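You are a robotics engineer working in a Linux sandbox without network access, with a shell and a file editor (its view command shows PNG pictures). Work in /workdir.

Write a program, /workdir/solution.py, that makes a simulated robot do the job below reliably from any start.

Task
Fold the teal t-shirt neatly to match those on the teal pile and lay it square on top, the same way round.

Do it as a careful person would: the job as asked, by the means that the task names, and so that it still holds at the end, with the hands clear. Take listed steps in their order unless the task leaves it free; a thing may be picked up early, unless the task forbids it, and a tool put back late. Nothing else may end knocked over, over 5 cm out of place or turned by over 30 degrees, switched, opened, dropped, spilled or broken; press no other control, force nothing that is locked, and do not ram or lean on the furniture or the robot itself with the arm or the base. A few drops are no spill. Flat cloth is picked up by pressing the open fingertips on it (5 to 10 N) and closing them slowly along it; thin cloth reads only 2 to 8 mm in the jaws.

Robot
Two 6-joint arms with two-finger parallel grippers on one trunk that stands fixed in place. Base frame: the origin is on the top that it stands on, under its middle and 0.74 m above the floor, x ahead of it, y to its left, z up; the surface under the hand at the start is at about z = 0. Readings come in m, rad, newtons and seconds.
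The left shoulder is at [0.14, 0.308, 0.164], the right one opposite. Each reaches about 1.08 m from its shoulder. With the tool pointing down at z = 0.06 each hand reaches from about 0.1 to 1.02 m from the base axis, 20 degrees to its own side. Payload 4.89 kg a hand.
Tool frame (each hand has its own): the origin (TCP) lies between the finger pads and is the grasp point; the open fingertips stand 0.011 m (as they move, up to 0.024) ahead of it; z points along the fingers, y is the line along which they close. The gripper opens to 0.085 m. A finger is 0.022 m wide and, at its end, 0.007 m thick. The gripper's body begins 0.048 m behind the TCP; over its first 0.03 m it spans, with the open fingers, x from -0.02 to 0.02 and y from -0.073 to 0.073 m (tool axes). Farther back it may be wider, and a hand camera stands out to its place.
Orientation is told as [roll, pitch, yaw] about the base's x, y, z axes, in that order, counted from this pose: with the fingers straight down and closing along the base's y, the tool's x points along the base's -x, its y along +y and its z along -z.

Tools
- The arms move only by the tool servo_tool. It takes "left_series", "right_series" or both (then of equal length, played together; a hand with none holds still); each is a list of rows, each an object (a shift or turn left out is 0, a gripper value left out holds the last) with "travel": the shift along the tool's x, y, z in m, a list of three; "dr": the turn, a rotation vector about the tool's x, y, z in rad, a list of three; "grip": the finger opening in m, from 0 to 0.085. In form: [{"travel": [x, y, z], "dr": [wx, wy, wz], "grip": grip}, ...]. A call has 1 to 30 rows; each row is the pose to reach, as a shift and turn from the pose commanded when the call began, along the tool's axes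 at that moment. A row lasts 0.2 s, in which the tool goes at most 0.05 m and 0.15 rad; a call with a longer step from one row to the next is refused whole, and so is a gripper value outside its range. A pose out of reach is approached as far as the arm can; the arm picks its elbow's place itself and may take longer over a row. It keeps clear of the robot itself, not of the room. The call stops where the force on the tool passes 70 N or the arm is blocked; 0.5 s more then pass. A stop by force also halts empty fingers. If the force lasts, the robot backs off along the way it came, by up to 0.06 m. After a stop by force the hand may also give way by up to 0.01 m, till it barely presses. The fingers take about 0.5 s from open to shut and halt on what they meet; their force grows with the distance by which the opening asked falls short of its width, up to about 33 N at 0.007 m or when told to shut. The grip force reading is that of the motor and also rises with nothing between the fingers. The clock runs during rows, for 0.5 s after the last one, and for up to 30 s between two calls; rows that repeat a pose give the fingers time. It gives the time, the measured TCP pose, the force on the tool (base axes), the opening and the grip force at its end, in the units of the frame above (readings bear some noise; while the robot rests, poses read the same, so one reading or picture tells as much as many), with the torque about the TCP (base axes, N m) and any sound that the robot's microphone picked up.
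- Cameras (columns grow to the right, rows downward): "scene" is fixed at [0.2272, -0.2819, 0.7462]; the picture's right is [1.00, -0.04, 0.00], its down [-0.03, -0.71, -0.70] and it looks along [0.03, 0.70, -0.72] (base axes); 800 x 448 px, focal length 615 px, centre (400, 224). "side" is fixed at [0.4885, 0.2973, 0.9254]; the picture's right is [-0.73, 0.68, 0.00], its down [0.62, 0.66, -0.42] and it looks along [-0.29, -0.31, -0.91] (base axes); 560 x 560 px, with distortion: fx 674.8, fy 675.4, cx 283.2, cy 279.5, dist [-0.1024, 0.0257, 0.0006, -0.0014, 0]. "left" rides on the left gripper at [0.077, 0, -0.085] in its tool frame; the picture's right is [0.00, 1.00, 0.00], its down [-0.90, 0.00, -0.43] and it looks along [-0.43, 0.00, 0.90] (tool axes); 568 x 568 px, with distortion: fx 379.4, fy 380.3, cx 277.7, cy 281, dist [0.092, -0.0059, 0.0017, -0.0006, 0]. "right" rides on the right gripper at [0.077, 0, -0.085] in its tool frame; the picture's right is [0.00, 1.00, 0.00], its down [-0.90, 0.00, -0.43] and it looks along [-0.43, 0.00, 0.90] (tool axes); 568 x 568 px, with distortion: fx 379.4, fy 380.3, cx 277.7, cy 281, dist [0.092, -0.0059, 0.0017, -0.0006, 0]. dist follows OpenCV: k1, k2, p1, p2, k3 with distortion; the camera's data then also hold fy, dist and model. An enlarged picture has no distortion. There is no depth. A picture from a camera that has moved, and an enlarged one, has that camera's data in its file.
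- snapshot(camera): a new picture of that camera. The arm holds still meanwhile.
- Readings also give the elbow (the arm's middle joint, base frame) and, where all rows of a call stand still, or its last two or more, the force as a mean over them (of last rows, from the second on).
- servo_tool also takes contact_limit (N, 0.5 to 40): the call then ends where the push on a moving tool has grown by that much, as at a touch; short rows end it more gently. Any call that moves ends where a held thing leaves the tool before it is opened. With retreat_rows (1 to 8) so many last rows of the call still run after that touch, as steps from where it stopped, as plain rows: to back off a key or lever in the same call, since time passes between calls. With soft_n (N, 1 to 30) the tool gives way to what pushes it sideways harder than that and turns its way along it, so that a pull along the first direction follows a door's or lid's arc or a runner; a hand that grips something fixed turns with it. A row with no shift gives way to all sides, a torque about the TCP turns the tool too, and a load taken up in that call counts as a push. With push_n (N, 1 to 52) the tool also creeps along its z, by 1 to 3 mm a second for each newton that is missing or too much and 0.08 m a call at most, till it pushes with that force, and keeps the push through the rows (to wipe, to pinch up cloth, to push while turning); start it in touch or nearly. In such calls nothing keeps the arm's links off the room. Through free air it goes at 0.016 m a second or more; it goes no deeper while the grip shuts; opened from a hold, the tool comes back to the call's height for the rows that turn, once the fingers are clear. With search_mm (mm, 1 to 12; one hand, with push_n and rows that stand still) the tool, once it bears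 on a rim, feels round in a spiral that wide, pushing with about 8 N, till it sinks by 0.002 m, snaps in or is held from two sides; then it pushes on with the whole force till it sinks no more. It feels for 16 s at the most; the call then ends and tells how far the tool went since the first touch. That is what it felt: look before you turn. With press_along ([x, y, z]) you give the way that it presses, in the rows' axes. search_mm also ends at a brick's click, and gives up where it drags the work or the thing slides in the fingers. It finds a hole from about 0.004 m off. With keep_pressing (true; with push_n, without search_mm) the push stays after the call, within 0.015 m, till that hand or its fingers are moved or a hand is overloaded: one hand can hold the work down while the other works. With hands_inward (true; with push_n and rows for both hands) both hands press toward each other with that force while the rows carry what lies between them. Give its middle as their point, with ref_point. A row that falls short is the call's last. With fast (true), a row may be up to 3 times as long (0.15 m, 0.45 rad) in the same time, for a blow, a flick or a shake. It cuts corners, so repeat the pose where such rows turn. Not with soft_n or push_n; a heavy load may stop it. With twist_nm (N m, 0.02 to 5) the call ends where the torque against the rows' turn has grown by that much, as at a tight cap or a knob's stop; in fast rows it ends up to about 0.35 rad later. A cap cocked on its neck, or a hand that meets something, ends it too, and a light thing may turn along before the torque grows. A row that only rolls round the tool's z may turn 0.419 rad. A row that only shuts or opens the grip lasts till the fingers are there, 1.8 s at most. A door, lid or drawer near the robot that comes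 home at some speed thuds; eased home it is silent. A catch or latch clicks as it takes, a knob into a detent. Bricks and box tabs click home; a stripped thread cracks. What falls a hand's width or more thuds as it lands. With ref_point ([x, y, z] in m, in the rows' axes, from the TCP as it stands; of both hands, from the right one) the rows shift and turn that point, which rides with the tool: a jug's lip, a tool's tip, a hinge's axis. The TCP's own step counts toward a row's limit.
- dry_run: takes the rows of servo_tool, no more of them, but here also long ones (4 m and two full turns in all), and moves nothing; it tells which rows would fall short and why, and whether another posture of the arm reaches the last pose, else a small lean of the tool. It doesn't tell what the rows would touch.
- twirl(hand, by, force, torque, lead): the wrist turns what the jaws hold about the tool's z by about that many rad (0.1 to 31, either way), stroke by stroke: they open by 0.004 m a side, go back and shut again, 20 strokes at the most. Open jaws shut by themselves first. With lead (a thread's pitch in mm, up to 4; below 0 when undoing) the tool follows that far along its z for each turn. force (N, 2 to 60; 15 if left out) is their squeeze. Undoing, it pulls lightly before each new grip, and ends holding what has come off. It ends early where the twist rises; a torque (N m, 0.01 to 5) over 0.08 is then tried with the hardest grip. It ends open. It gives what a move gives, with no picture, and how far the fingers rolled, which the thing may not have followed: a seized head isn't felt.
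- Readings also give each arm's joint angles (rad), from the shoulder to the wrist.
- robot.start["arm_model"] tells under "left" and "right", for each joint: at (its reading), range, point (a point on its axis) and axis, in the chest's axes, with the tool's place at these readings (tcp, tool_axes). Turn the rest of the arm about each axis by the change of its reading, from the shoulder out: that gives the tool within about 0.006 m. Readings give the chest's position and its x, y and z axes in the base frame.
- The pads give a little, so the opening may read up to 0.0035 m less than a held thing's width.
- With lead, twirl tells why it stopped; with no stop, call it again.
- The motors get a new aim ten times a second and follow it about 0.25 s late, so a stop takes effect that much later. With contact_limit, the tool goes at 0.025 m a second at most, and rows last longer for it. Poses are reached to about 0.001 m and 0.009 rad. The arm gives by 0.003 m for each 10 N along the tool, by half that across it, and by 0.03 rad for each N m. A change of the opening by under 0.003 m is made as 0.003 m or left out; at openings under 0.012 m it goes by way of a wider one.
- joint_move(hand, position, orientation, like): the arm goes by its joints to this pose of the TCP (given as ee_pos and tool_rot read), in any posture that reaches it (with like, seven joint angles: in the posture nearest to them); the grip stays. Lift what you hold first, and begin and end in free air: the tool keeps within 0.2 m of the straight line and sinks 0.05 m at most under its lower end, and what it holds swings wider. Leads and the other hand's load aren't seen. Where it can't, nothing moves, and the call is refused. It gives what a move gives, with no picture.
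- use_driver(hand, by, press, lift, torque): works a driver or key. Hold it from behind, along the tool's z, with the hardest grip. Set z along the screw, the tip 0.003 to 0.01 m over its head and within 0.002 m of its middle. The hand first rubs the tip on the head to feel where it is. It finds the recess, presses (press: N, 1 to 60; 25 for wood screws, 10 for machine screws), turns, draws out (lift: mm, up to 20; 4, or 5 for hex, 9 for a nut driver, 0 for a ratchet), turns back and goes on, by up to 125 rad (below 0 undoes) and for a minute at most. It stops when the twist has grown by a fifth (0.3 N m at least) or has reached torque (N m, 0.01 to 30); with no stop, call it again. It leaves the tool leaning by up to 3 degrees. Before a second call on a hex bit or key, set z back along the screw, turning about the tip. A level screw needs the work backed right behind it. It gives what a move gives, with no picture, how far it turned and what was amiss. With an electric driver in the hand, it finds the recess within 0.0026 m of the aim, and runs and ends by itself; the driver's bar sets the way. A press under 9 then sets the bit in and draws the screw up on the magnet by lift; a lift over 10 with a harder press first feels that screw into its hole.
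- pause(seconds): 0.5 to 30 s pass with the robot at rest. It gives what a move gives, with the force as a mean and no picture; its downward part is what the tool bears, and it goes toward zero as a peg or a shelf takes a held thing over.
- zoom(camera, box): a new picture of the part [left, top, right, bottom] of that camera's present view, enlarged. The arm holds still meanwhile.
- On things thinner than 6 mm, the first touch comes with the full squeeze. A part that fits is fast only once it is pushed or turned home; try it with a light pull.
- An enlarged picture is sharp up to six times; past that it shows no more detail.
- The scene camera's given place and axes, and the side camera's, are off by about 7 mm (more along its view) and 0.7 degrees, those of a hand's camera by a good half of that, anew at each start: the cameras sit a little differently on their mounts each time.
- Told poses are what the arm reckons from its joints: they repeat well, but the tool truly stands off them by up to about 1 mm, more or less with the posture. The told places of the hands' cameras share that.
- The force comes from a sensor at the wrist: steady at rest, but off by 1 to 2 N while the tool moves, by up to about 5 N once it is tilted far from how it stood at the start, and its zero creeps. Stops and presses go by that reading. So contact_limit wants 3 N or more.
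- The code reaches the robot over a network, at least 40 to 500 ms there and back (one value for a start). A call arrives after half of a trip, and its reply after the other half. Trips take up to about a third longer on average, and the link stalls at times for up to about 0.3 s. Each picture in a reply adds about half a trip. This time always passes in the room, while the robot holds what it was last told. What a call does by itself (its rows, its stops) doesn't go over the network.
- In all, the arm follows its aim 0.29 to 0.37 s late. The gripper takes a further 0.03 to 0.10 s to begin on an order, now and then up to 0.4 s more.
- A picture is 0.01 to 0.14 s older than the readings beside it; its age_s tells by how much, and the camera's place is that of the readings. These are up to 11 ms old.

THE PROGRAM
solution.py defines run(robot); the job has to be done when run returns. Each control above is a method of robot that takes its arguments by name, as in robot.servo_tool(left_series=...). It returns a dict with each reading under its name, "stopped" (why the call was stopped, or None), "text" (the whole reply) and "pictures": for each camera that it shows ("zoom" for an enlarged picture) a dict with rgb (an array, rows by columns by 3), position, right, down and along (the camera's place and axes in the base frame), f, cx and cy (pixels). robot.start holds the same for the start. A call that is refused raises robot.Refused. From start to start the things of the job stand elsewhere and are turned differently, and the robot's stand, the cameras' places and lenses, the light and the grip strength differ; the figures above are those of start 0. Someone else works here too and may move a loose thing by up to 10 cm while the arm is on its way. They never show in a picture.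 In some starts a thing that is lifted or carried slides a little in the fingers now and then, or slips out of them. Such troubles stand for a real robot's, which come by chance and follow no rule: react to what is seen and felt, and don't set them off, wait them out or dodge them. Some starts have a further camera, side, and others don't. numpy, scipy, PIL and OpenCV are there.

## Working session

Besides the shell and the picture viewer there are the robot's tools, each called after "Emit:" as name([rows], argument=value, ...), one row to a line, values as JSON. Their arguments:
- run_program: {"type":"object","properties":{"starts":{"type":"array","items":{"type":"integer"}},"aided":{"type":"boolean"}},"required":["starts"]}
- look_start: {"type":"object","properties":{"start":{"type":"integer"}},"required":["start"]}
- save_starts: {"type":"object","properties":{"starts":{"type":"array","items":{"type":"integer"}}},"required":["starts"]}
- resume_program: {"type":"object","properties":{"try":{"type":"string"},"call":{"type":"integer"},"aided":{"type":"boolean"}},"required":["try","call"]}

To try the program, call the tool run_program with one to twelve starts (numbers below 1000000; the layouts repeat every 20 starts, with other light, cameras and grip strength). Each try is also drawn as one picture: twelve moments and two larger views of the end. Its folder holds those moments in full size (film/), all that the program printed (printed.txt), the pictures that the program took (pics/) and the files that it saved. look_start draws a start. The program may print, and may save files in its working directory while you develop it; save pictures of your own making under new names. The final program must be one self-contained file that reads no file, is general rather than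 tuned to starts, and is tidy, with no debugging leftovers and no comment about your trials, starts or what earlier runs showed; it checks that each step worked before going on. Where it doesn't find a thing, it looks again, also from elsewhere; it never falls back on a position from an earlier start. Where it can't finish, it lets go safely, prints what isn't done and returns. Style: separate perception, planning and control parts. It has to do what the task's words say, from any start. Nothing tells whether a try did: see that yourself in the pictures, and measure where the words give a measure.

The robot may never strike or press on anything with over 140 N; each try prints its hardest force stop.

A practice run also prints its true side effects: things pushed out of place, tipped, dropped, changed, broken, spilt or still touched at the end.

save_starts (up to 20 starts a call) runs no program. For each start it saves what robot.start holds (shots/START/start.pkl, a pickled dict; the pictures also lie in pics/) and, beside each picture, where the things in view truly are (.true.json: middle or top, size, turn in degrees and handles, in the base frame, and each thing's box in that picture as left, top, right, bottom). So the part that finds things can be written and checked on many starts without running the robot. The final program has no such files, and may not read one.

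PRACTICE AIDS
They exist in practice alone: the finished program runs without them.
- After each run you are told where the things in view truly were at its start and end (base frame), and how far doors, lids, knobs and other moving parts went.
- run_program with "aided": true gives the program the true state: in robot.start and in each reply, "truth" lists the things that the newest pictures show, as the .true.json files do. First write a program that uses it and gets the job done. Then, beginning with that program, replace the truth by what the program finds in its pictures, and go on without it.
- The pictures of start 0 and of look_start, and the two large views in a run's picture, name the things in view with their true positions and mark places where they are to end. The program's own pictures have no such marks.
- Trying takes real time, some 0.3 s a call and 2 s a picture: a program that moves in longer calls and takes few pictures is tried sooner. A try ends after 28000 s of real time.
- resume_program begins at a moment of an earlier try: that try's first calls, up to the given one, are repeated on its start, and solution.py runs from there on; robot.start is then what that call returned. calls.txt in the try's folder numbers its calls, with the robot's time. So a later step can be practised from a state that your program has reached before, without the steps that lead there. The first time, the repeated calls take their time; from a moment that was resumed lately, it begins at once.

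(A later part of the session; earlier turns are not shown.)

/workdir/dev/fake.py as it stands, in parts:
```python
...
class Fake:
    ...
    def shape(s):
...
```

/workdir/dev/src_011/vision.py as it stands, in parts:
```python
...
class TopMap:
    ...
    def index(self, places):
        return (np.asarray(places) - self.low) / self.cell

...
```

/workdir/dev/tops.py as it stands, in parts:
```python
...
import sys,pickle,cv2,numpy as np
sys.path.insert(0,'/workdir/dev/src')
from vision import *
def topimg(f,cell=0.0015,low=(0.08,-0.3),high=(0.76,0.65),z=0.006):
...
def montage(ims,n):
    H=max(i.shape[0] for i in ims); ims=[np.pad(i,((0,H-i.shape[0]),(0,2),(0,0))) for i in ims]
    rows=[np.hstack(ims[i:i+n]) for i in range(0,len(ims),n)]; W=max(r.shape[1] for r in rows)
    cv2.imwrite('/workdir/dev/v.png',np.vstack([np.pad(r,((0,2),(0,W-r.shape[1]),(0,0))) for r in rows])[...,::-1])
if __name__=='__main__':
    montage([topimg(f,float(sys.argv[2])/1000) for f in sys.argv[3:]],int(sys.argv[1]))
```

Emit:
run_program(starts=[115,105,107,108,112,103,110,101,102,116,109,100], aided=true)

```text
start 115: the program ran to its end; ended at 273 s after 129 calls; force stops 0; side effects: club tee is still touched; picture: runs/012_start115/film.png
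truly, at the start (base frame, m): teal t-shirt middle [0.361, 0.245, 0.026], its own corners (two of the hem, then the upper outer ends) [[0.312, 0.211, 0.006], [0.328, 0.263, 0.002], [0.378, 0.214, 0.001], [0.33, 0.388, 0.007]], the middle of its top edge [0.393, 0.291, 0.002], 20% lying open
truly, at the end (base frame, m): teal t-shirt middle [0.233, 0.098, 0.317], its own corners (two of the hem, then the upper outer ends) [[0.277, 0.299, 0.406], [0.288, 0.275, 0.12], [0.21, 0.038, 0.068], [0.188, -0.005, 0.57]], the middle of its top edge [0.222, -0.044, 0.317], 11% lying open
abort out of time

start 105: the program ran to its end; ended at 271 s after 140 calls; force stops 1, the hardest at 70 N; side effects: club tee is still touched; picture: runs/012_start105/film.png
truly, at the start (base frame, m): teal t-shirt middle [0.272, 0.06, 0.026], its own corners (two of the hem, then the upper outer ends) [[0.214, 0.048, 0.006], [0.248, 0.089, 0.002], [0.276, 0.026, 0.001], [0.298, 0.204, 0.007]], the middle of its top edge [0.319, 0.091, 0.002], 20% lying open
truly, at the end (base frame, m): teal t-shirt middle [0.426, 0.09, 0.01], its own corners (two of the hem, then the upper outer ends) [[0.522, 0.328, 0.019], [0.322, 0.318, 0.003], [0.242, -0.034, 0.007], [0.405, -0.019, 0.022]], the middle of its top edge [0.435, -0.026, 0.002], 57% lying open; folded teal t-shirt middle [0.302, -0.407, 0.031], turned -94.0 degrees; folded teal t-shirt middle [0.311, -0.42, 0.01], turned -97.0 degrees
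Starting this step over: stopped in row 9 (left hand): the force on the tool passed its limit at 70 N (the readings are from after the stop); the commanded pose is now the measured one
abort out of time

start 107: the program ran to its end; ended at 152 s after 76 calls; force stops 1, the hardest at 70 N; side effects: club tee is still touched; picture: runs/012_start107/film.png
truly, at the start (base frame, m): teal t-shirt middle [0.272, 0.033, 0.026], its own corners (two of the hem, then the upper outer ends) [[0.213, 0.025, 0.006], [0.25, 0.063, 0.002], [0.273, -0.002, 0.001], [0.307, 0.175, 0.007]], the middle of its top edge [0.32, 0.06, 0.002], 21% lying open
truly, at the end (base frame, m): teal t-shirt middle [0.465, 0.096, 0.006], its own corners (two of the hem, then the upper outer ends) [[0.338, 0.331, 0.003], [0.54, 0.337, 0.006], [0.459, -0.005, 0.025], [0.27, -0.033, 0.01]], the middle of its top edge [0.491, -0.118, 0.002], 71% lying open; folded teal t-shirt middle [0.317, -0.326, 0.031], turned -72.0 degrees; folded teal t-shirt middle [0.33, -0.323, 0.01], turned -75.0 degrees
Starting this step over: the sleeve is in the wrong hand
abort too many setbacks

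start 108: the program ran to its end; ended at 271 s after 128 calls; force stops 0; side effects: club tee is still touched; picture: runs/012_start108/film.png
truly, at the start (base frame, m): teal t-shirt middle [0.292, 0.252, 0.026], its own corners (two of the hem, then the upper outer ends) [[0.25, 0.211, 0.006], [0.257, 0.264, 0.002], [0.314, 0.225, 0.001], [0.238, 0.388, 0.007]], the middle of its top edge [0.316, 0.303, 0.002], 21% lying open; folded teal t-shirt middle [0.222, -0.179, 0.031], turned -100.0 degrees; folded teal t-shirt middle [0.23, -0.195, 0.01], turned -102.0 degrees
truly, at the end (base frame, m): teal t-shirt middle [0.433, -0.089, 0.114], its own corners (two of the hem, then the upper outer ends) [[0.403, -0.171, 0.003], [0.438, 0.107, 0.006], [0.404, 0.053, 0.002], [0.478, -0.179, 0.379]], the middle of its top edge [0.428, -0.174, 0.11], 21% lying open; folded teal t-shirt middle [0.222, -0.179, 0.031], turned -100.0 degrees; folded teal t-shirt middle [0.23, -0.195, 0.01], turned -102.0 degrees
Starting this step over: the hands do not hold opposite corners
abort out of time

start 112: the program ran to its end; ended at 106 s after 63 calls; force stops 2, the hardest at 70 N; side effects: club tee is still touched; picture: runs/012_start112/film.png
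truly, at the start (base frame, m): teal t-shirt middle [0.233, 0.065, 0.026], its own corners (two of the hem, then the upper outer ends) [[0.173, 0.062, 0.006], [0.214, 0.097, 0.002], [0.23, 0.03, 0.001], [0.282, 0.202, 0.007]], the middle of its top edge [0.283, 0.087, 0.002], 20% lying open
truly, at the end (base frame, m): teal t-shirt middle [0.42, 0.09, 0.008], its own corners (two of the hem, then the upper outer ends) [[0.306, 0.323, 0.002], [0.5, 0.311, 0.006], [0.425, -0.021, 0.01], [0.193, -0.015, 0.002]], the middle of its top edge [0.435, -0.023, 0.002], 62% lying open; folded teal t-shirt middle [0.341, -0.41, 0.031], turned -103.0 degrees; folded teal t-shirt middle [0.348, -0.423, 0.01], turned -106.0 degrees
Starting this step over: stopped in row 7 (left hand): the force on the tool passed its limit at 70 N (the readings are from after the stop); the commanded pose is now the measured one
abort too many setbacks

start 103: the program ran to its end; ended at 267 s after 111 calls; force stops 0; side effects: none; picture: runs/012_start103/film.png
truly, at the start (base frame, m): teal t-shirt middle [0.242, 0.289, 0.026], its own corners (two of the hem, then the upper outer ends) [[0.183, 0.288, 0.006], [0.225, 0.322, 0.002], [0.239, 0.254, 0.001], [0.295, 0.425, 0.007]], the middle of its top edge [0.294, 0.31, 0.002], 21% lying open; folded teal t-shirt middle [0.276, -0.252, 0.031], turned -80.0 degrees; folded teal t-shirt middle [0.29, -0.25, 0.01], turned -82.0 degrees
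truly, at the end (base frame, m): teal t-shirt middle [0.417, 0.095, 0.021], its own corners (two of the hem, then the upper outer ends) [[0.411, 0.041, 0.007], [0.41, -0.072, 0.002], [0.345, 0.043, 0.001], [0.482, 0.223, 0.001]], the middle of its top edge [0.376, 0.165, 0.003], 31% lying open
Starting this step over: no corner trails on the table
abort too many setbacks

start 110: the program ran to its end; ended at 274 s after 119 calls; force stops 0; side effects: club tee is still touched; picture: runs/012_start110/film.png
truly, at the start (base frame, m): teal t-shirt middle [0.27, 0.218, 0.026], its own corners (two of the hem, then the upper outer ends) [[0.218, 0.188, 0.006], [0.238, 0.238, 0.002], [0.284, 0.186, 0.001], [0.249, 0.362, 0.007]], the middle of its top edge [0.304, 0.261, 0.002], 20% lying open; folded teal t-shirt middle [0.216, -0.146, 0.031], turned -84.0 degrees; folded teal t-shirt middle [0.23, -0.149, 0.01], turned -87.0 degrees
truly, at the end (base frame, m): teal t-shirt middle [0.453, 0.179, 0.013], its own corners (two of the hem, then the upper outer ends) [[0.524, 0.38, 0.013], [0.356, 0.405, 0.002], [0.239, 0.075, 0.001], [0.447, 0.075, 0.02]], the middle of its top edge [0.51, 0.053, 0.002], 51% lying open; folded teal t-shirt middle [0.23, -0.149, 0.01], turned -87.0 degrees; folded teal t-shirt middle [0.216, -0.146, 0.031], turned -84.0 degrees
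Starting this step over: the sleeve is in the wrong hand
abort out of time

start 101: the program ran to its end; ended at 216 s after 103 calls; force stops 0; side effects: none; picture: runs/012_start101/film.png
truly, at the start (base frame, m): teal t-shirt middle [0.298, 0.238, 0.026], its own corners (two of the hem, then the upper outer ends) [[0.24, 0.224, 0.006], [0.273, 0.266, 0.002], [0.302, 0.204, 0.001], [0.317, 0.383, 0.007]], the middle of its top edge [0.343, 0.27, 0.002], 21% lying open; folded teal t-shirt middle [0.285, -0.275, 0.031], turned -70.0 degrees
truly, at the end (base frame, m): teal t-shirt middle [0.3, -0.269, 0.058], its own corners (two of the hem, then the upper outer ends) [[0.354, -0.194, 0.05], [0.376, -0.267, 0.053], [0.321, -0.263, 0.062], [0.372, -0.253, 0.056]], the middle of its top edge [0.342, -0.265, 0.072], 25% lying open; folded teal t-shirt middle [0.285, -0.275, 0.031], turned -70.0 degrees; folded teal t-shirt middle [0.298, -0.274, 0.01], turned -72.0 degrees

start 102: the program ran to its end; ended at 272 s after 127 calls; force stops 0; side effects: club tee is still touched; picture: runs/012_start102/film.png
truly, at the start (base frame, m): teal t-shirt middle [0.361, 0.224, 0.026], its own corners (two of the hem, then the upper outer ends) [[0.306, 0.203, 0.006], [0.334, 0.249, 0.002], [0.37, 0.19, 0.001], [0.365, 0.37, 0.007]], the middle of its top edge [0.403, 0.261, 0.002], 20% lying open; folded teal t-shirt middle [0.359, -0.25, 0.031], turned -118.0 degrees; folded teal t-shirt middle [0.364, -0.257, 0.01], turned -121.0 degrees
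truly, at the end (base frame, m): teal t-shirt middle [0.436, -0.11, 0.103], its own corners (two of the hem, then the upper outer ends) [[0.461, -0.17, 0.355], [0.512, -0.142, 0.098], [0.476, 0.064, 0.006], [0.358, -0.112, 0.007]], the middle of its top edge [0.496, -0.025, 0.002], 19% lying open; folded teal t-shirt middle [0.359, -0.25, 0.031], turned -118.0 degrees
Starting this step over: the sleeve is in the wrong hand
abort out of time

start 116: the program ran to its end; ended at 275 s after 126 calls; force stops 0; side effects: none; picture: runs/012_start116/film.png
truly, at the start (base frame, m): teal t-shirt middle [0.247, 0.272, 0.026], its own corners (two of the hem, then the upper outer ends) [[0.188, 0.266, 0.006], [0.227, 0.303, 0.002], [0.247, 0.237, 0.001], [0.288, 0.412, 0.007]], the middle of its top edge [0.297, 0.297, 0.002], 20% lying open; folded teal t-shirt middle [0.285, -0.274, 0.031], turned -64.0 degrees; folded teal t-shirt middle [0.298, -0.276, 0.01], turned -66.0 degrees
truly, at the end (base frame, m): teal t-shirt middle [0.453, 0.1, 0.009], its own corners (two of the hem, then the upper outer ends) [[0.384, 0.328, 0.009], [0.487, 0.335, 0.007], [0.417, 0.013, 0.016], [0.503, -0.028, 0.014]], the middle of its top edge [0.471, -0.105, 0.002], 53% lying open
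Starting this step over: the sleeve is in the wrong hand
abort out of time

start 109: the program ran to its end; ended at 130 s after 61 calls; force stops 1, the hardest at 70 N; side effects: none; picture: runs/012_start109/film.png
truly, at the start (base frame, m): teal t-shirt middle [0.271, 0.184, 0.026], its own corners (two of the hem, then the upper outer ends) [[0.213, 0.169, 0.006], [0.245, 0.212, 0.002], [0.276, 0.15, 0.001], [0.289, 0.329, 0.007]], the middle of its top edge [0.315, 0.217, 0.002], 20% lying open
truly, at the end (base frame, m): teal t-shirt middle [0.485, 0.103, 0.01], its own corners (two of the hem, then the upper outer ends) [[0.565, 0.337, 0.009], [0.342, 0.333, 0.002], [0.313, -0.049, 0.001], [0.467, -0.012, 0.006]], the middle of its top edge [0.565, -0.047, 0.002], 63% lying open; folded teal t-shirt middle [0.318, -0.351, 0.031], turned -117.0 degrees; folded teal t-shirt middle [0.323, -0.358, 0.01], turned -120.0 degrees
Starting this step over: stopped in row 7 (left hand): the force on the tool passed its limit at 70 N (the readings are from after the stop); the commanded pose is now the measured one
abort too many setbacks

start 100: the program ran to its end; ended at 273 s after 137 calls; force stops 0; side effects: club tee is still touched; picture: runs/012_start100/film.png
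truly, at the start (base frame, m): teal t-shirt middle [0.268, 0.213, 0.026], its own corners (two of the hem, then the upper outer ends) [[0.223, 0.173, 0.006], [0.233, 0.226, 0.002], [0.288, 0.184, 0.001], [0.22, 0.351, 0.007]], the middle of its top edge [0.294, 0.262, 0.002], 20% lying open; folded teal t-shirt middle [0.231, -0.193, 0.031], turned -65.0 degrees
truly, at the end (base frame, m): teal t-shirt middle [0.462, 0.137, 0.011], its own corners (two of the hem, then the upper outer ends) [[0.363, 0.385, 0.001], [0.522, 0.35, 0.012], [0.473, 0.014, 0.011], [0.269, 0.079, 0.001]], the middle of its top edge [0.469, -0.024, 0.002], 58% lying open; folded teal t-shirt middle [0.231, -0.193, 0.031], turned -65.0 degrees; folded teal t-shirt middle [0.244, -0.195, 0.01], turned -68.0 degrees
Starting this step over: no sleeve lies open
abort out of time
```

```bash
cd /workdir; for k in 105 112 109 107; do echo == $k; grep -B3 "!! STOP.*70 N" runs/012_start$k/log.txt | grep -v snaps | cut -c1-210; done; for d in runs/012_*; do echo $d $(grep -E "VARIANT|SETBACK|# side|^crease" $d/log.txt | sed -e 's/VARIANT \([0-9]\).*/V\1/' -e 's/  # SETBACK \(.\{22\}\).*/!\1/' -e 's/crease.*/c/' -e 's/  # side.*\(True\|False\).*/\1/' | tr '\n' ' '); done
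```

```text
== 105
  # mismatch right 0.0
[126 servo] 6s n4 sim 1.9 t=258.3 l [0.316,0.294,0.028] [-0.0,-0.2,1.6] F[0.6,-0.1,-0.1] o0.05 r [0.243,-0.044,0.024] [-0.0,0.0,1.7] F[-0.7,-0.1,1.1] o0.0496
[127 servo] 92s n11 sim 2.4 t=260.7 l [0.33,0.294,0.027] [-0.1,-0.2,1.6] F[1.1,0.2,4.3] o0.0036 r [0.256,-0.04,0.027] [-0.1,0.0,1.7] F[0.3,-0.3,1.7] o0.0048
     !! STOP stopped in row 9 (left hand): the force on the tool passed its limit at 70 N (the readings are from after the stop); the commanded pose is now the measured one
== 112
  # mismatch right 0.0
[51 servo] 6s n4 sim 2.5 t=90.8 l [0.303,0.292,0.027] [-0.0,-0.3,1.6] F[0.0,0.0,0.1] o0.0508 r [0.204,-0.013,0.023] [-0.0,0.0,1.3] F[-1.2,0.2,0.8] o0.0496
[52 servo] 22s n11 sim 2.0 t=92.8 l [0.306,0.292,0.026] [-0.0,-0.3,1.6] F[-2.1,-1.4,6.8] o0.0348 r [0.206,-0.013,0.026] [-0.0,-0.0,1.3] F[0.9,-0.6,5.8] o0.0212
     !! STOP stopped in row 7 (left hand): the force on the tool passed its limit at 70 N (the readings are from after the stop); the commanded pose is now the measured one
--
  # mismatch right 0.0
[60 servo] 5s n4 sim 2.5 t=103.5 l [0.301,0.298,0.027] [-0.0,-0.3,1.6] F[-0.3,0.0,0.3] o0.05 r [0.205,-0.024,0.024] [-0.0,0.0,1.7] F[0.5,0.4,0.9] o0.0504
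[61 servo] 21s n11 sim 1.9 t=105.4 l [0.303,0.298,0.026] [-0.0,-0.3,1.6] F[-0.3,-0.2,1.3] o0.0392 r [0.208,-0.023,0.025] [-0.0,-0.0,1.7] F[0.6,-0.1,4.2] o0.0332
     !! STOP stopped in row 6 (left hand): the force on the tool passed its limit at 70 N (the readings are from after the stop); the commanded pose is now the measured one
== 109
  # mismatch right 0.0
[54 servo] 6s n4 sim 2.6 t=115.0 l [0.34,0.309,0.025] [-0.0,-0.1,1.6] F[-0.8,0.7,0.5] o0.0499 r [0.318,-0.048,0.024] [-0.0,0.0,1.8] F[0.3,-0.3,-0.1] o0.0504
[55 servo] 23s n11 sim 2.1 t=117.1 l [0.344,0.309,0.025] [-0.0,-0.1,1.6] F[-0.5,0.1,6.0] o0.0253 r [0.322,-0.046,0.025] [-0.0,0.0,1.8] F[1.8,-0.3,3.0] o0.0244
     !! STOP stopped in row 7 (left hand): the force on the tool passed its limit at 70 N (the readings are from after the stop); the commanded pose is now the measured one
== 107
  # mismatch right 0.0
[73 servo] 8s n4 sim 2.1 t=149.4 l [0.329,0.307,0.025] [-0.0,-0.2,1.6] F[0.3,-0.5,-0.4] o0.0508 r [0.26,-0.032,0.024] [-0.0,-0.0,1.5] F[0.4,-0.4,0.7] o0.05
[74 servo] 35s n11 sim 2.4 t=151.8 l [0.338,0.306,0.027] [-0.1,-0.2,1.6] F[0.2,-0.5,1.6] o0.0032 r [0.27,-0.033,0.026] [-0.1,0.0,1.5] F[0.0,0.1,4.1] o0.0028
     !! STOP stopped in row 9 (left hand): the force on the tool passed its limit at 70 N (the readings are from after the stop); the commanded pose is now the measured one
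runs/012_start100 False V0 True c V1 False c False # SETBACK no sleeve lies open False V2 True V3 True c
runs/012_start101 False V0 True c V1 True c V2 True c
runs/012_start102 False V0 True c V1 True c V2 True c V3 False !the sleeve is in the w True V4 False
runs/012_start103 False !no corner trails on th False V0 False c False V1 False c False # SETBACK no sleeve lies open
runs/012_start105 False V0 True c V1 False c False V2 False V3 True V4 !stopped in row 9 (left True V5
runs/012_start107 False V0 False c False !the sleeve is in the w True V1 True c V2 !stopped in row 9 (left
runs/012_start108 False V0 False c False V1 False c True V2 False !the hands do not hold False
runs/012_start109 False V0 True c V1 True c V2 !stopped in row 7 (left True V3 # SETBACK the arms have no room
runs/012_start110 False V0 True c V1 True c V2 False !the sleeve is in the w False V3
runs/012_start112 False V0 True c V1 !stopped in row 7 (left True c V2 !stopped in row 6 (left
runs/012_start115 False V0 False c False V1 False c False V2 True V3 True c V4
runs/012_start116 False V0 False c False V1 False c False !the sleeve is in the w True V2 True c
```

```bash
cd /workdir; cat > dev/lays.py <<'EOF'
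"""lays.py N rundirs: the picture after each VARIANT lay, with its parameters"""
import sys,re,ast,glob; sys.path[:0]=['/workdir/dev']
from tops import *
def lays(d,pick=None):
    out=[]; cur=None
    for l in open(d+'/log.txt'):
        if l.startswith('VARIANT'): cur=(int(l.split()[1]),ast.literal_eval(l[l.index('{'):]))
        if 'SETBACK' in l: cur=None
        m=re.match(r'\[(\d+) snaps\] \S+ shirt1',l)
        if m and cur:
            if pick is None or cur[0] in pick: out.append(('%s/%03d_shirt1.pkl'%(d,int(m[1])),*cur))
            cur=None
    return out
if __name__=='__main__':
    ims=[]; pick=[int(c) for c in sys.argv[2]]
    for d in sys.argv[3:]:
        for f,i,v in lays(d,pick):
            im=topimg(f,0.0019,(0.12,-0.2),(0.68,0.45)); t=' '.join('%s%s'%(a[:2],round(b*1000) if isinstance(b,float) and abs(b)<0.2 else b) for a,b in v.items())
            cv2.putText(im,str(i)+' '+t[:40],(3,im.shape[0]-20),0,0.42,(255,255,255),1); cv2.putText(im,t[40:],(3,im.shape[0]-6),0,0.42,(255,255,255),1); ims.append(im)
    montage(ims,int(sys.argv[1]))
EOF
python dev/lays.py 6 012 runs/012_*
```

```text
(no output)
```

View /workdir/dev/v.png

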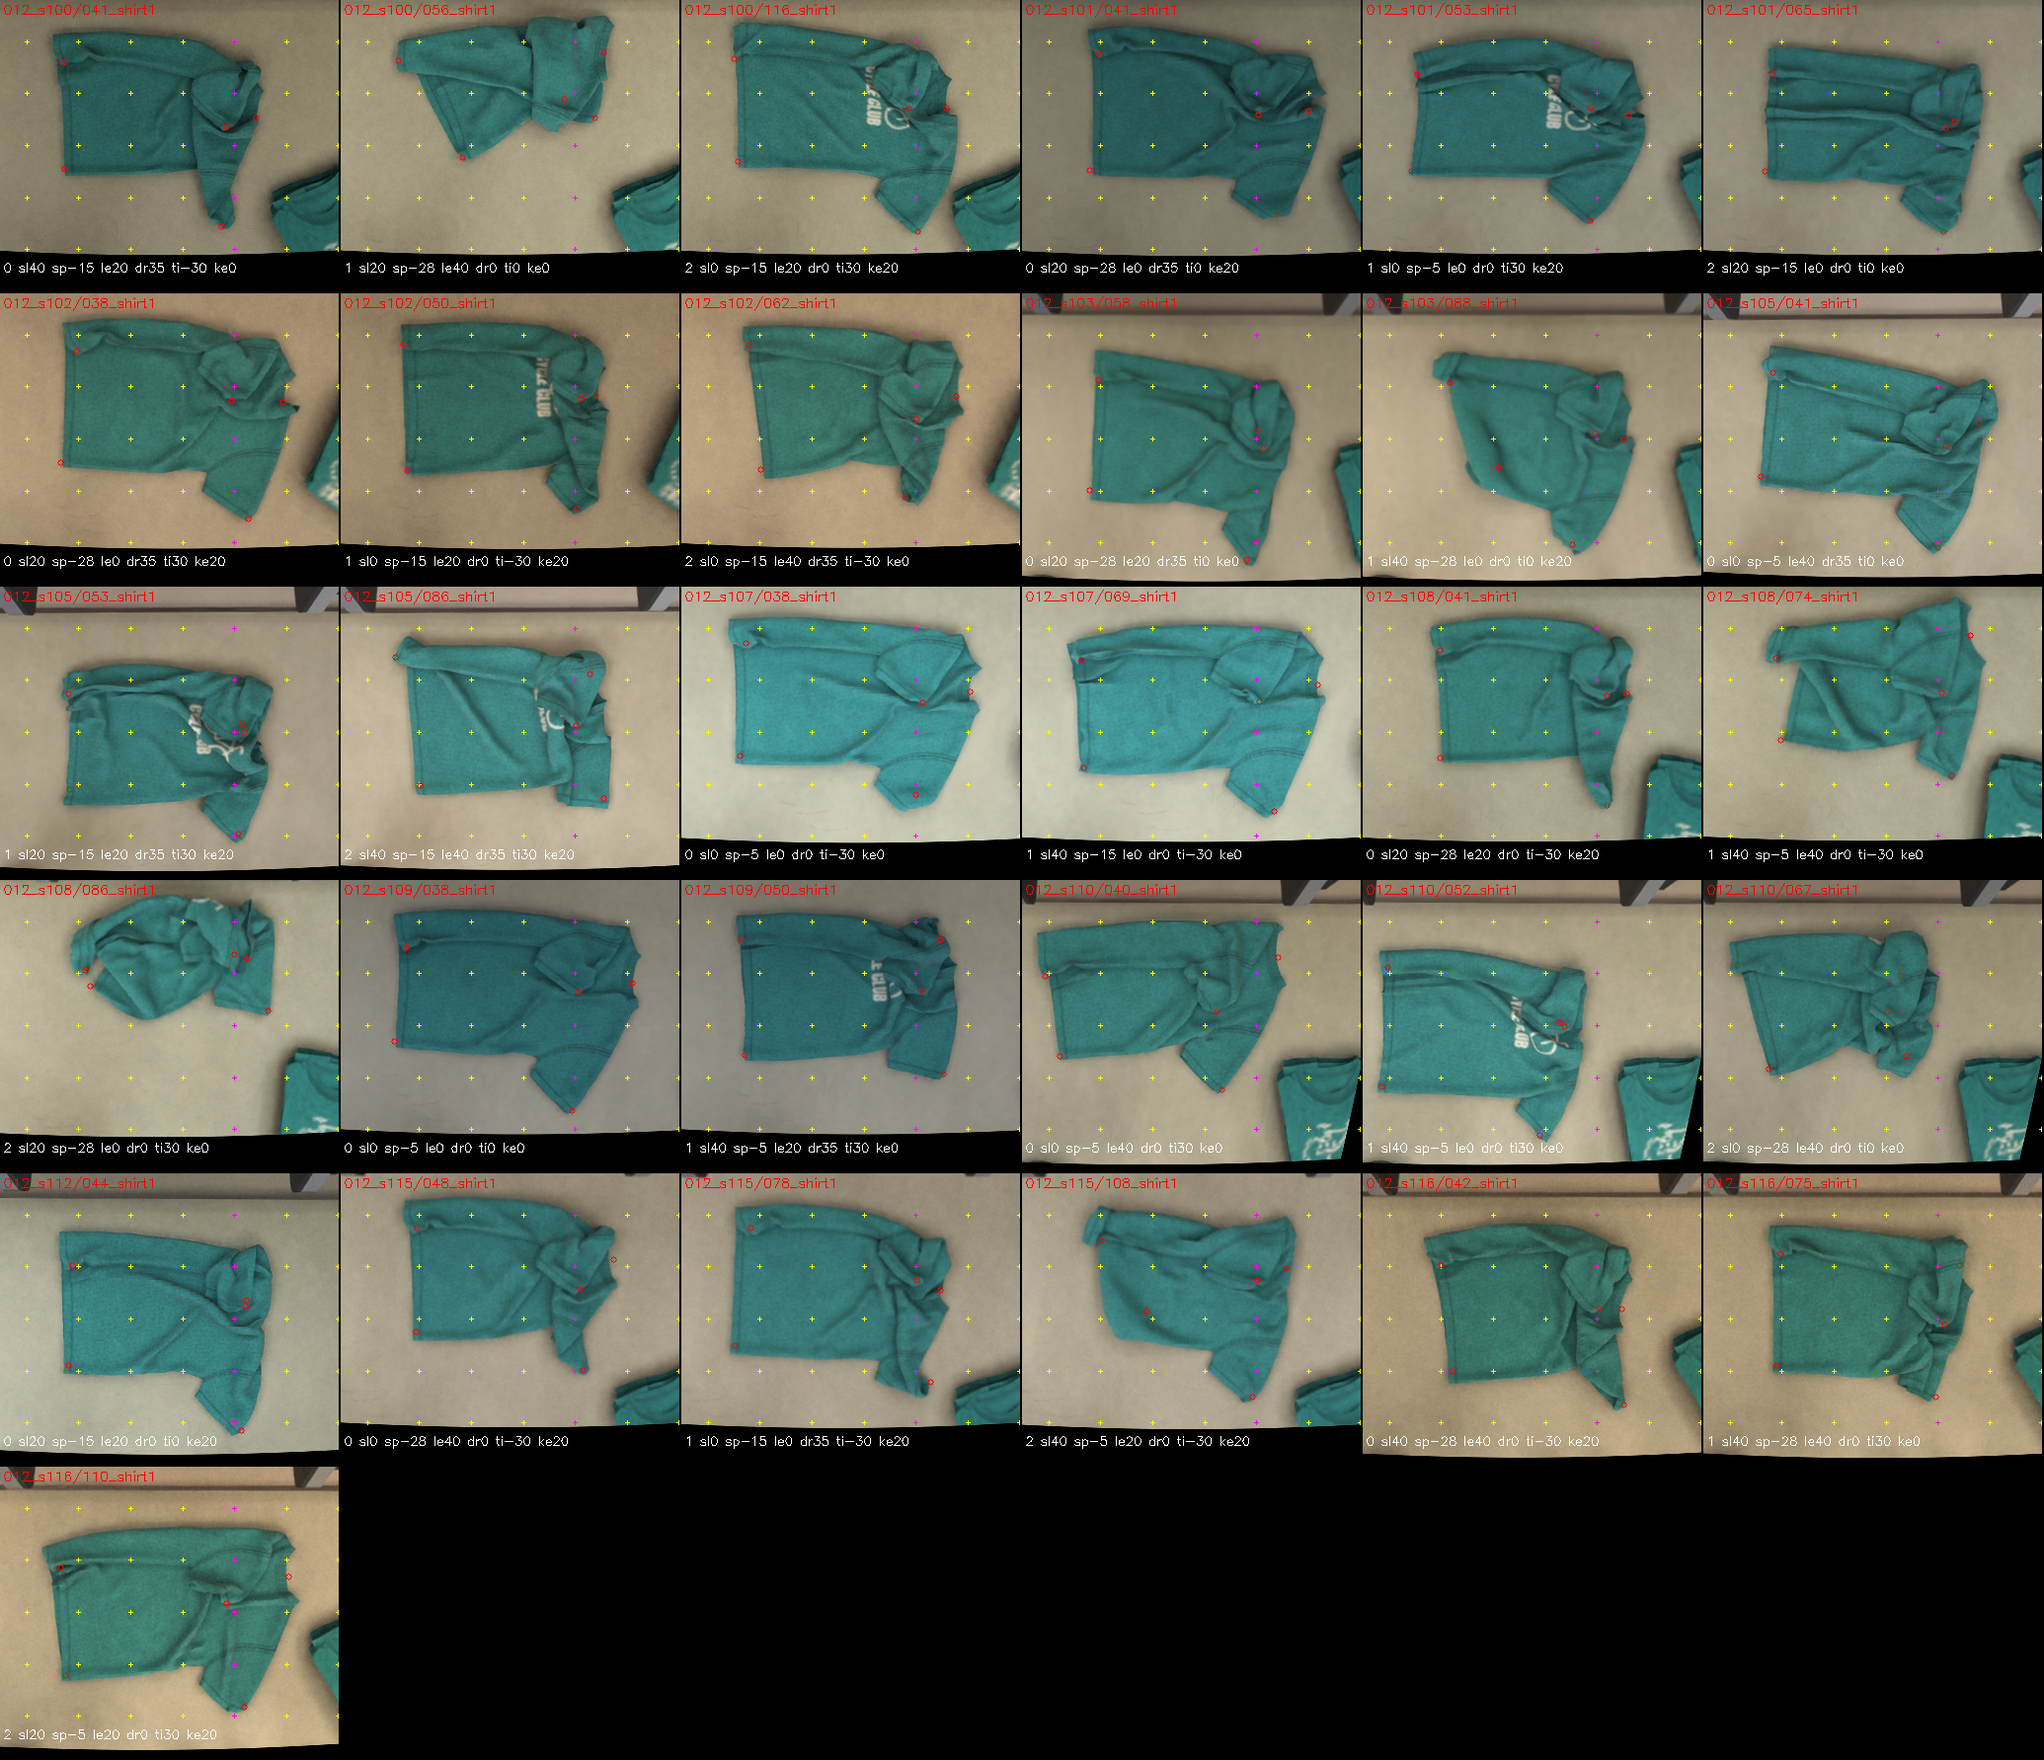

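```bash
cd /workdir; grep -B1 "!! STOP.*70 N" runs/00[5-9]*/log.txt runs/011*/log.txt | cut -c1-220; echo; python - <<'EOF'
import glob,re
# all pressing pinches (n11) with left hand at hem corner
for f in sorted(glob.glob('runs/01[12]_*/log.txt')+glob.glob('runs/009_*/log.txt')):
    L=open(f).read().split('\n')
    for i,l in enumerate(L):
        m=re.match(r'\[(\d+) servo\] (\d+)s n11 .* l \[(.*?)\] \[(.*?)\] F\[(.*?)\] o(\S+) r',l)
        if m and ' n4 ' in L[i-1]:
            p=re.search(r' l \[(.*?)\] \[(.*?)\] F\[(.*?)\] o(\S+) r',L[i-1])
            if abs(float(p[2].split(',')[2])-1.6)<0.5 and float(p[4])>0.03 and float(p[4])<0.06:
                print(f[5:-8],m[1],m[2]+'s',p[1],p[2],p[3],p[4],'->',m[3].split(',')[2],m[5],m[6],'STOP' if 'STOP' in L[i+1] else '')
EOF
```

```text
runs/009_start5/log.txt-[47 servo] 61s n11 sim 2.5 t=119.2 l [0.3,0.329,0.028] [0.1,0.4,-1.5] F[1.3,0.7,4.9] o0.0024 r [0.213,0.06,0.026] [-0.1,0.0,1.4] F[1.0,-0.3,2.6] o0.0054
runs/009_start5/log.txt:     !! STOP stopped in row 9 (left hand): the force on the tool passed its limit at 70 N (the readings are from after the stop); the commanded pose is now the measured one

009_start0 35 86s 0.338,0.342,0.027 -0.0,-0.1,1.6 1.3,0.0,0.4 0.0499 -> 0.026 -3.0,0.0,13.6 0.0023 
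009_start1 36 99s 0.352,0.343,0.027 -0.0,0.0,1.5 0.4,-0.7,0.0 0.0402 -> 0.026 -2.4,-0.4,12.9 0.0023 
009_start13 35 94s 0.37,0.364,0.026 -0.0,0.0,1.4 -0.1,0.1,0.8 0.0504 -> 0.026 -2.8,-0.4,7.9 0.0032 
009_start2 34 97s 0.375,0.349,0.026 -0.0,0.0,1.5 -0.7,0.3,0.6 0.0497 -> 0.026 -1.0,0.0,8.2 0.0029 
009_start2 46 120s 0.348,0.338,0.023 -0.0,0.0,1.6 -0.3,-0.6,0.5 0.0504 -> 0.026 -0.7,-0.1,5.4 0.0029 
009_start4 34 107s 0.37,0.356,0.026 -0.0,0.0,1.5 1.2,-0.6,0.0 0.0496 -> 0.026 -1.8,-0.4,6.3 0.0026 
009_start4 46 88s 0.327,0.345,0.025 -0.0,-0.2,1.6 0.7,-0.9,0.5 0.0506 -> 0.026 -0.1,-0.6,2.3 0.0032 
009_start4 58 75s 0.349,0.364,0.025 -0.0,0.0,1.5 0.1,-0.4,-0.4 0.0506 -> 0.026 -1.7,0.0,7.3 0.0029 
009_start5 35 106s 0.324,0.375,0.028 -0.0,0.4,1.5 -1.5,-0.3,0.6 0.0503 -> 0.028 -2.2,-0.3,4.5 0.0027 
009_start6 34 78s 0.365,0.438,0.027 -0.0,0.0,1.4 0.0,-0.2,0.3 0.0403 -> 0.026 -6.0,-2.0,24.2 0.0025 
011_start22 43 34s 0.357,0.328,0.027 -0.0,-0.0,1.5 0.7,-0.6,0.5 0.0399 -> 0.026 -1.7,-0.4,6.4 0.004 
011_start27 45 28s 0.34,0.329,0.028 -0.1,0.3,1.3 0.5,-0.2,0.8 0.04 -> 0.027 -2.6,-0.1,11.2 0.0029 
011_start39 43 31s 0.357,0.388,0.028 -0.0,0.1,1.4 0.3,0.4,0.6 0.0403 -> 0.026 -0.2,-0.1,2.8 0.0028 
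012_start100 49 36s 0.35,0.309,0.026 -0.0,0.0,1.6 0.2,0.2,0.1 0.0499 -> 0.026 0.2,0.1,2.4 0.0032 
012_start100 71 41s 0.359,0.024,0.024 -0.0,0.0,1.2 0.1,0.2,0.4 0.0506 -> 0.026 -2.0,0.5,5.4 0.0029 
012_start100 121 75s 0.365,0.323,0.026 -0.0,0.0,1.6 -0.2,-0.2,0.3 0.0499 -> 0.026 0.4,0.1,1.9 0.0032 
012_start101 46 32s 0.344,0.3,0.026 -0.0,-0.0,1.6 -0.3,0.3,0.4 0.0496 -> 0.026 0.0,1.1,2.2 0.0036 
012_start101 58 31s 0.344,0.334,0.025 -0.0,-0.2,1.6 -0.1,1.1,0.1 0.05 -> 0.026 -1.2,0.6,7.8 0.0032 
012_start102 43 33s 0.347,0.312,0.026 -0.0,-0.1,1.6 0.6,1.2,-0.4 0.0504 -> 0.026 -0.6,0.8,2.4 0.0032 
012_start102 55 40s 0.332,0.304,0.025 -0.0,-0.1,1.7 1.3,0.3,0.0 0.05 -> 0.026 0.0,0.2,3.1 0.0036 
012_start102 67 43s 0.328,0.271,0.024 -0.0,-0.0,1.8 0.7,0.1,0.4 0.0496 -> 0.026 -1.1,-0.8,4.6 0.0024 
012_start105 46 29s 0.32,0.313,0.027 -0.0,-0.3,1.5 0.4,0.3,-0.9 0.0496 -> 0.027 -1.7,-0.6,8.3 0.0024 
012_start105 127 92s 0.316,0.294,0.028 -0.0,-0.2,1.6 0.6,-0.1,-0.1 0.05 -> 0.027 1.1,0.2,4.3 0.0036 STOP
012_start107 74 35s 0.329,0.307,0.025 -0.0,-0.2,1.6 0.3,-0.5,-0.4 0.0508 -> 0.027 0.2,-0.5,1.6 0.0032 STOP
012_start108 79 35s 0.595,0.31,0.026 0.0,-0.0,1.6 -0.1,0.0,2.2 0.0501 -> 0.029 3.1,0.2,6.9 0.0084 
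012_start109 43 43s 0.364,0.328,0.025 -0.0,0.0,1.5 -0.4,1.0,0.9 0.0499 -> 0.026 -1.4,1.1,5.3 0.0032 
012_start109 55 23s 0.34,0.309,0.025 -0.0,-0.1,1.6 -0.8,0.7,0.5 0.0499 -> 0.025 -0.5,0.1,6.0 0.0253 STOP
012_start110 45 34s 0.339,0.354,0.026 -0.0,-0.2,1.7 0.6,-0.3,-0.2 0.0505 -> 0.027 0.5,0.1,5.1 0.0025 
012_start112 52 22s 0.303,0.292,0.027 -0.0,-0.3,1.6 0.0,0.0,0.1 0.0508 -> 0.026 -2.1,-1.4,6.8 0.0348 STOP
012_start112 61 21s 0.301,0.298,0.027 -0.0,-0.3,1.6 -0.3,0.0,0.3 0.05 -> 0.026 -0.3,-0.2,1.3 0.0392 STOP
012_start115 125 72s 0.444,0.226,0.024 -0.0,-0.0,2.0 -0.2,0.0,3.1 0.0507 -> 0.028 -1.6,-1.3,6.9 0.0036 
```

```bash
cd /workdir; grep -A3 "plan lay.*(0" runs/012_start101/log.txt | cut -c1-150; tail -12 runs/012_start101/log.txt | cut -c1-200; python dev/tops.py 5 2.2 runs/012_start103/*_{tail,diag}.pkl runs/012_start108/*_{tail,diag}.pkl runs/012_start101/*_{shirt2,shirt3,piled}.pkl
```

```text
  plan lay cost 49 margin 0.017 [0.0, (0.4, 0.45), 1, 0.6] cpu 23.3
   pitches l[-0.6] r[-0.1,-0.2]
[88 dry_r] 8s every row is in reach
[89 dry_r] 1s every row is in reach
  # mismatch right 0.0
[94 servo] 12s n4 sim 2.9 t=195.5 l [0.396,-0.081,0.024] [0.1,-0.6,-0.0] F[0.9,1.8,-1.3] o0.0736 r [0.558,-0.084,0.021] [0.1,-0.1,-0.0] F[-1.0,-0.2,6.3] o0.0736
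[95 servo] 76s n11 sim 3.8 t=199.3 l [0.393,-0.051,0.029] [0.3,-0.6,-0.0] F[1.9,-1.0,8.3] o0.0076 r [0.554,-0.054,0.032] [0.3,-0.2,-0.0] F[-1.5,-1.4,9.1] o0.0076
[96 servo] 63s n10 sim 3.0 t=202.3 l [0.392,0.088,0.219] [0.0,-0.6,-0.0] F[1.2,1.3,-2.7] o0.0064 r [0.56,0.087,0.22] [0.0,-0.2,-0.0] F[-1.7,0.3,-0.7] o0.0068
[97 snaps] 9s lifted {centre: [0.484,0.097,0.135],top_z: 0.243,own_corners: [[0.429,0.111,0.212],[0.514,0.097,0.21],[0.482,0.087,0.172],[0.496,0.102,0.215]],lies_open: 0.09,neck: [0.497,0.073,0.173]}
[98 snaps] 9s lifted {centre: [0.483,0.096,0.134],top_z: 0.242,own_corners: [[0.431,0.11,0.211],[0.514,0.097,0.21],[0.482,0.087,0.171],[0.496,0.103,0.214]],lies_open: 0.09,neck: [0.497,0.073,0.173]}
[99 servo] 70s n15 sim 5.1 t=207.4 l [0.174,-0.218,0.237] [-0.4,-0.6,-1.2] F[0.4,-2.0,-0.4] o0.006 r [0.229,-0.376,0.241] [-0.4,-0.2,-1.2] F[-1.0,0.6,-0.5] o0.0068
[100 servo] 50s n10 sim 3.0 t=210.4 l [0.322,-0.164,0.08] [-0.5,-0.6,-1.2] F[-0.3,-2.1,2.5] o0.0064 r [0.378,-0.323,0.084] [-0.5,-0.2,-1.2] F[-1.9,0.6,0.7] o0.0068
[101 servo] 36s n7 sim 2.4 t=212.8 l [0.367,-0.148,0.137] [-0.0,-0.6,-1.2] F[-0.1,-0.6,-0.8] o0.0404 r [0.423,-0.308,0.141] [-0.0,-0.2,-1.2] F[-0.9,-0.4,-0.9] o0.0408
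[102 servo] 6s n9 sim 2.9 t=215.7 l [0.547,0.006,0.407] [0.0,0.2,0.0] F[0.1,0.5,0.1] o0.0852 r [0.343,-0.255,0.412] [-0.0,0.2,0.4] F[-0.4,-0.2,-0.5] o0.0852
[103 snaps] 3s piled {centre: [0.3,-0.269,0.058],top_z: 0.088,own_corners: [[0.354,-0.194,0.05],[0.376,-0.267,0.053],[0.321,-0.263,0.062],[0.372,-0.253,0.056]],lies_open: 0.25,neck: [0.342,-0.265,0.07
DONE True
```

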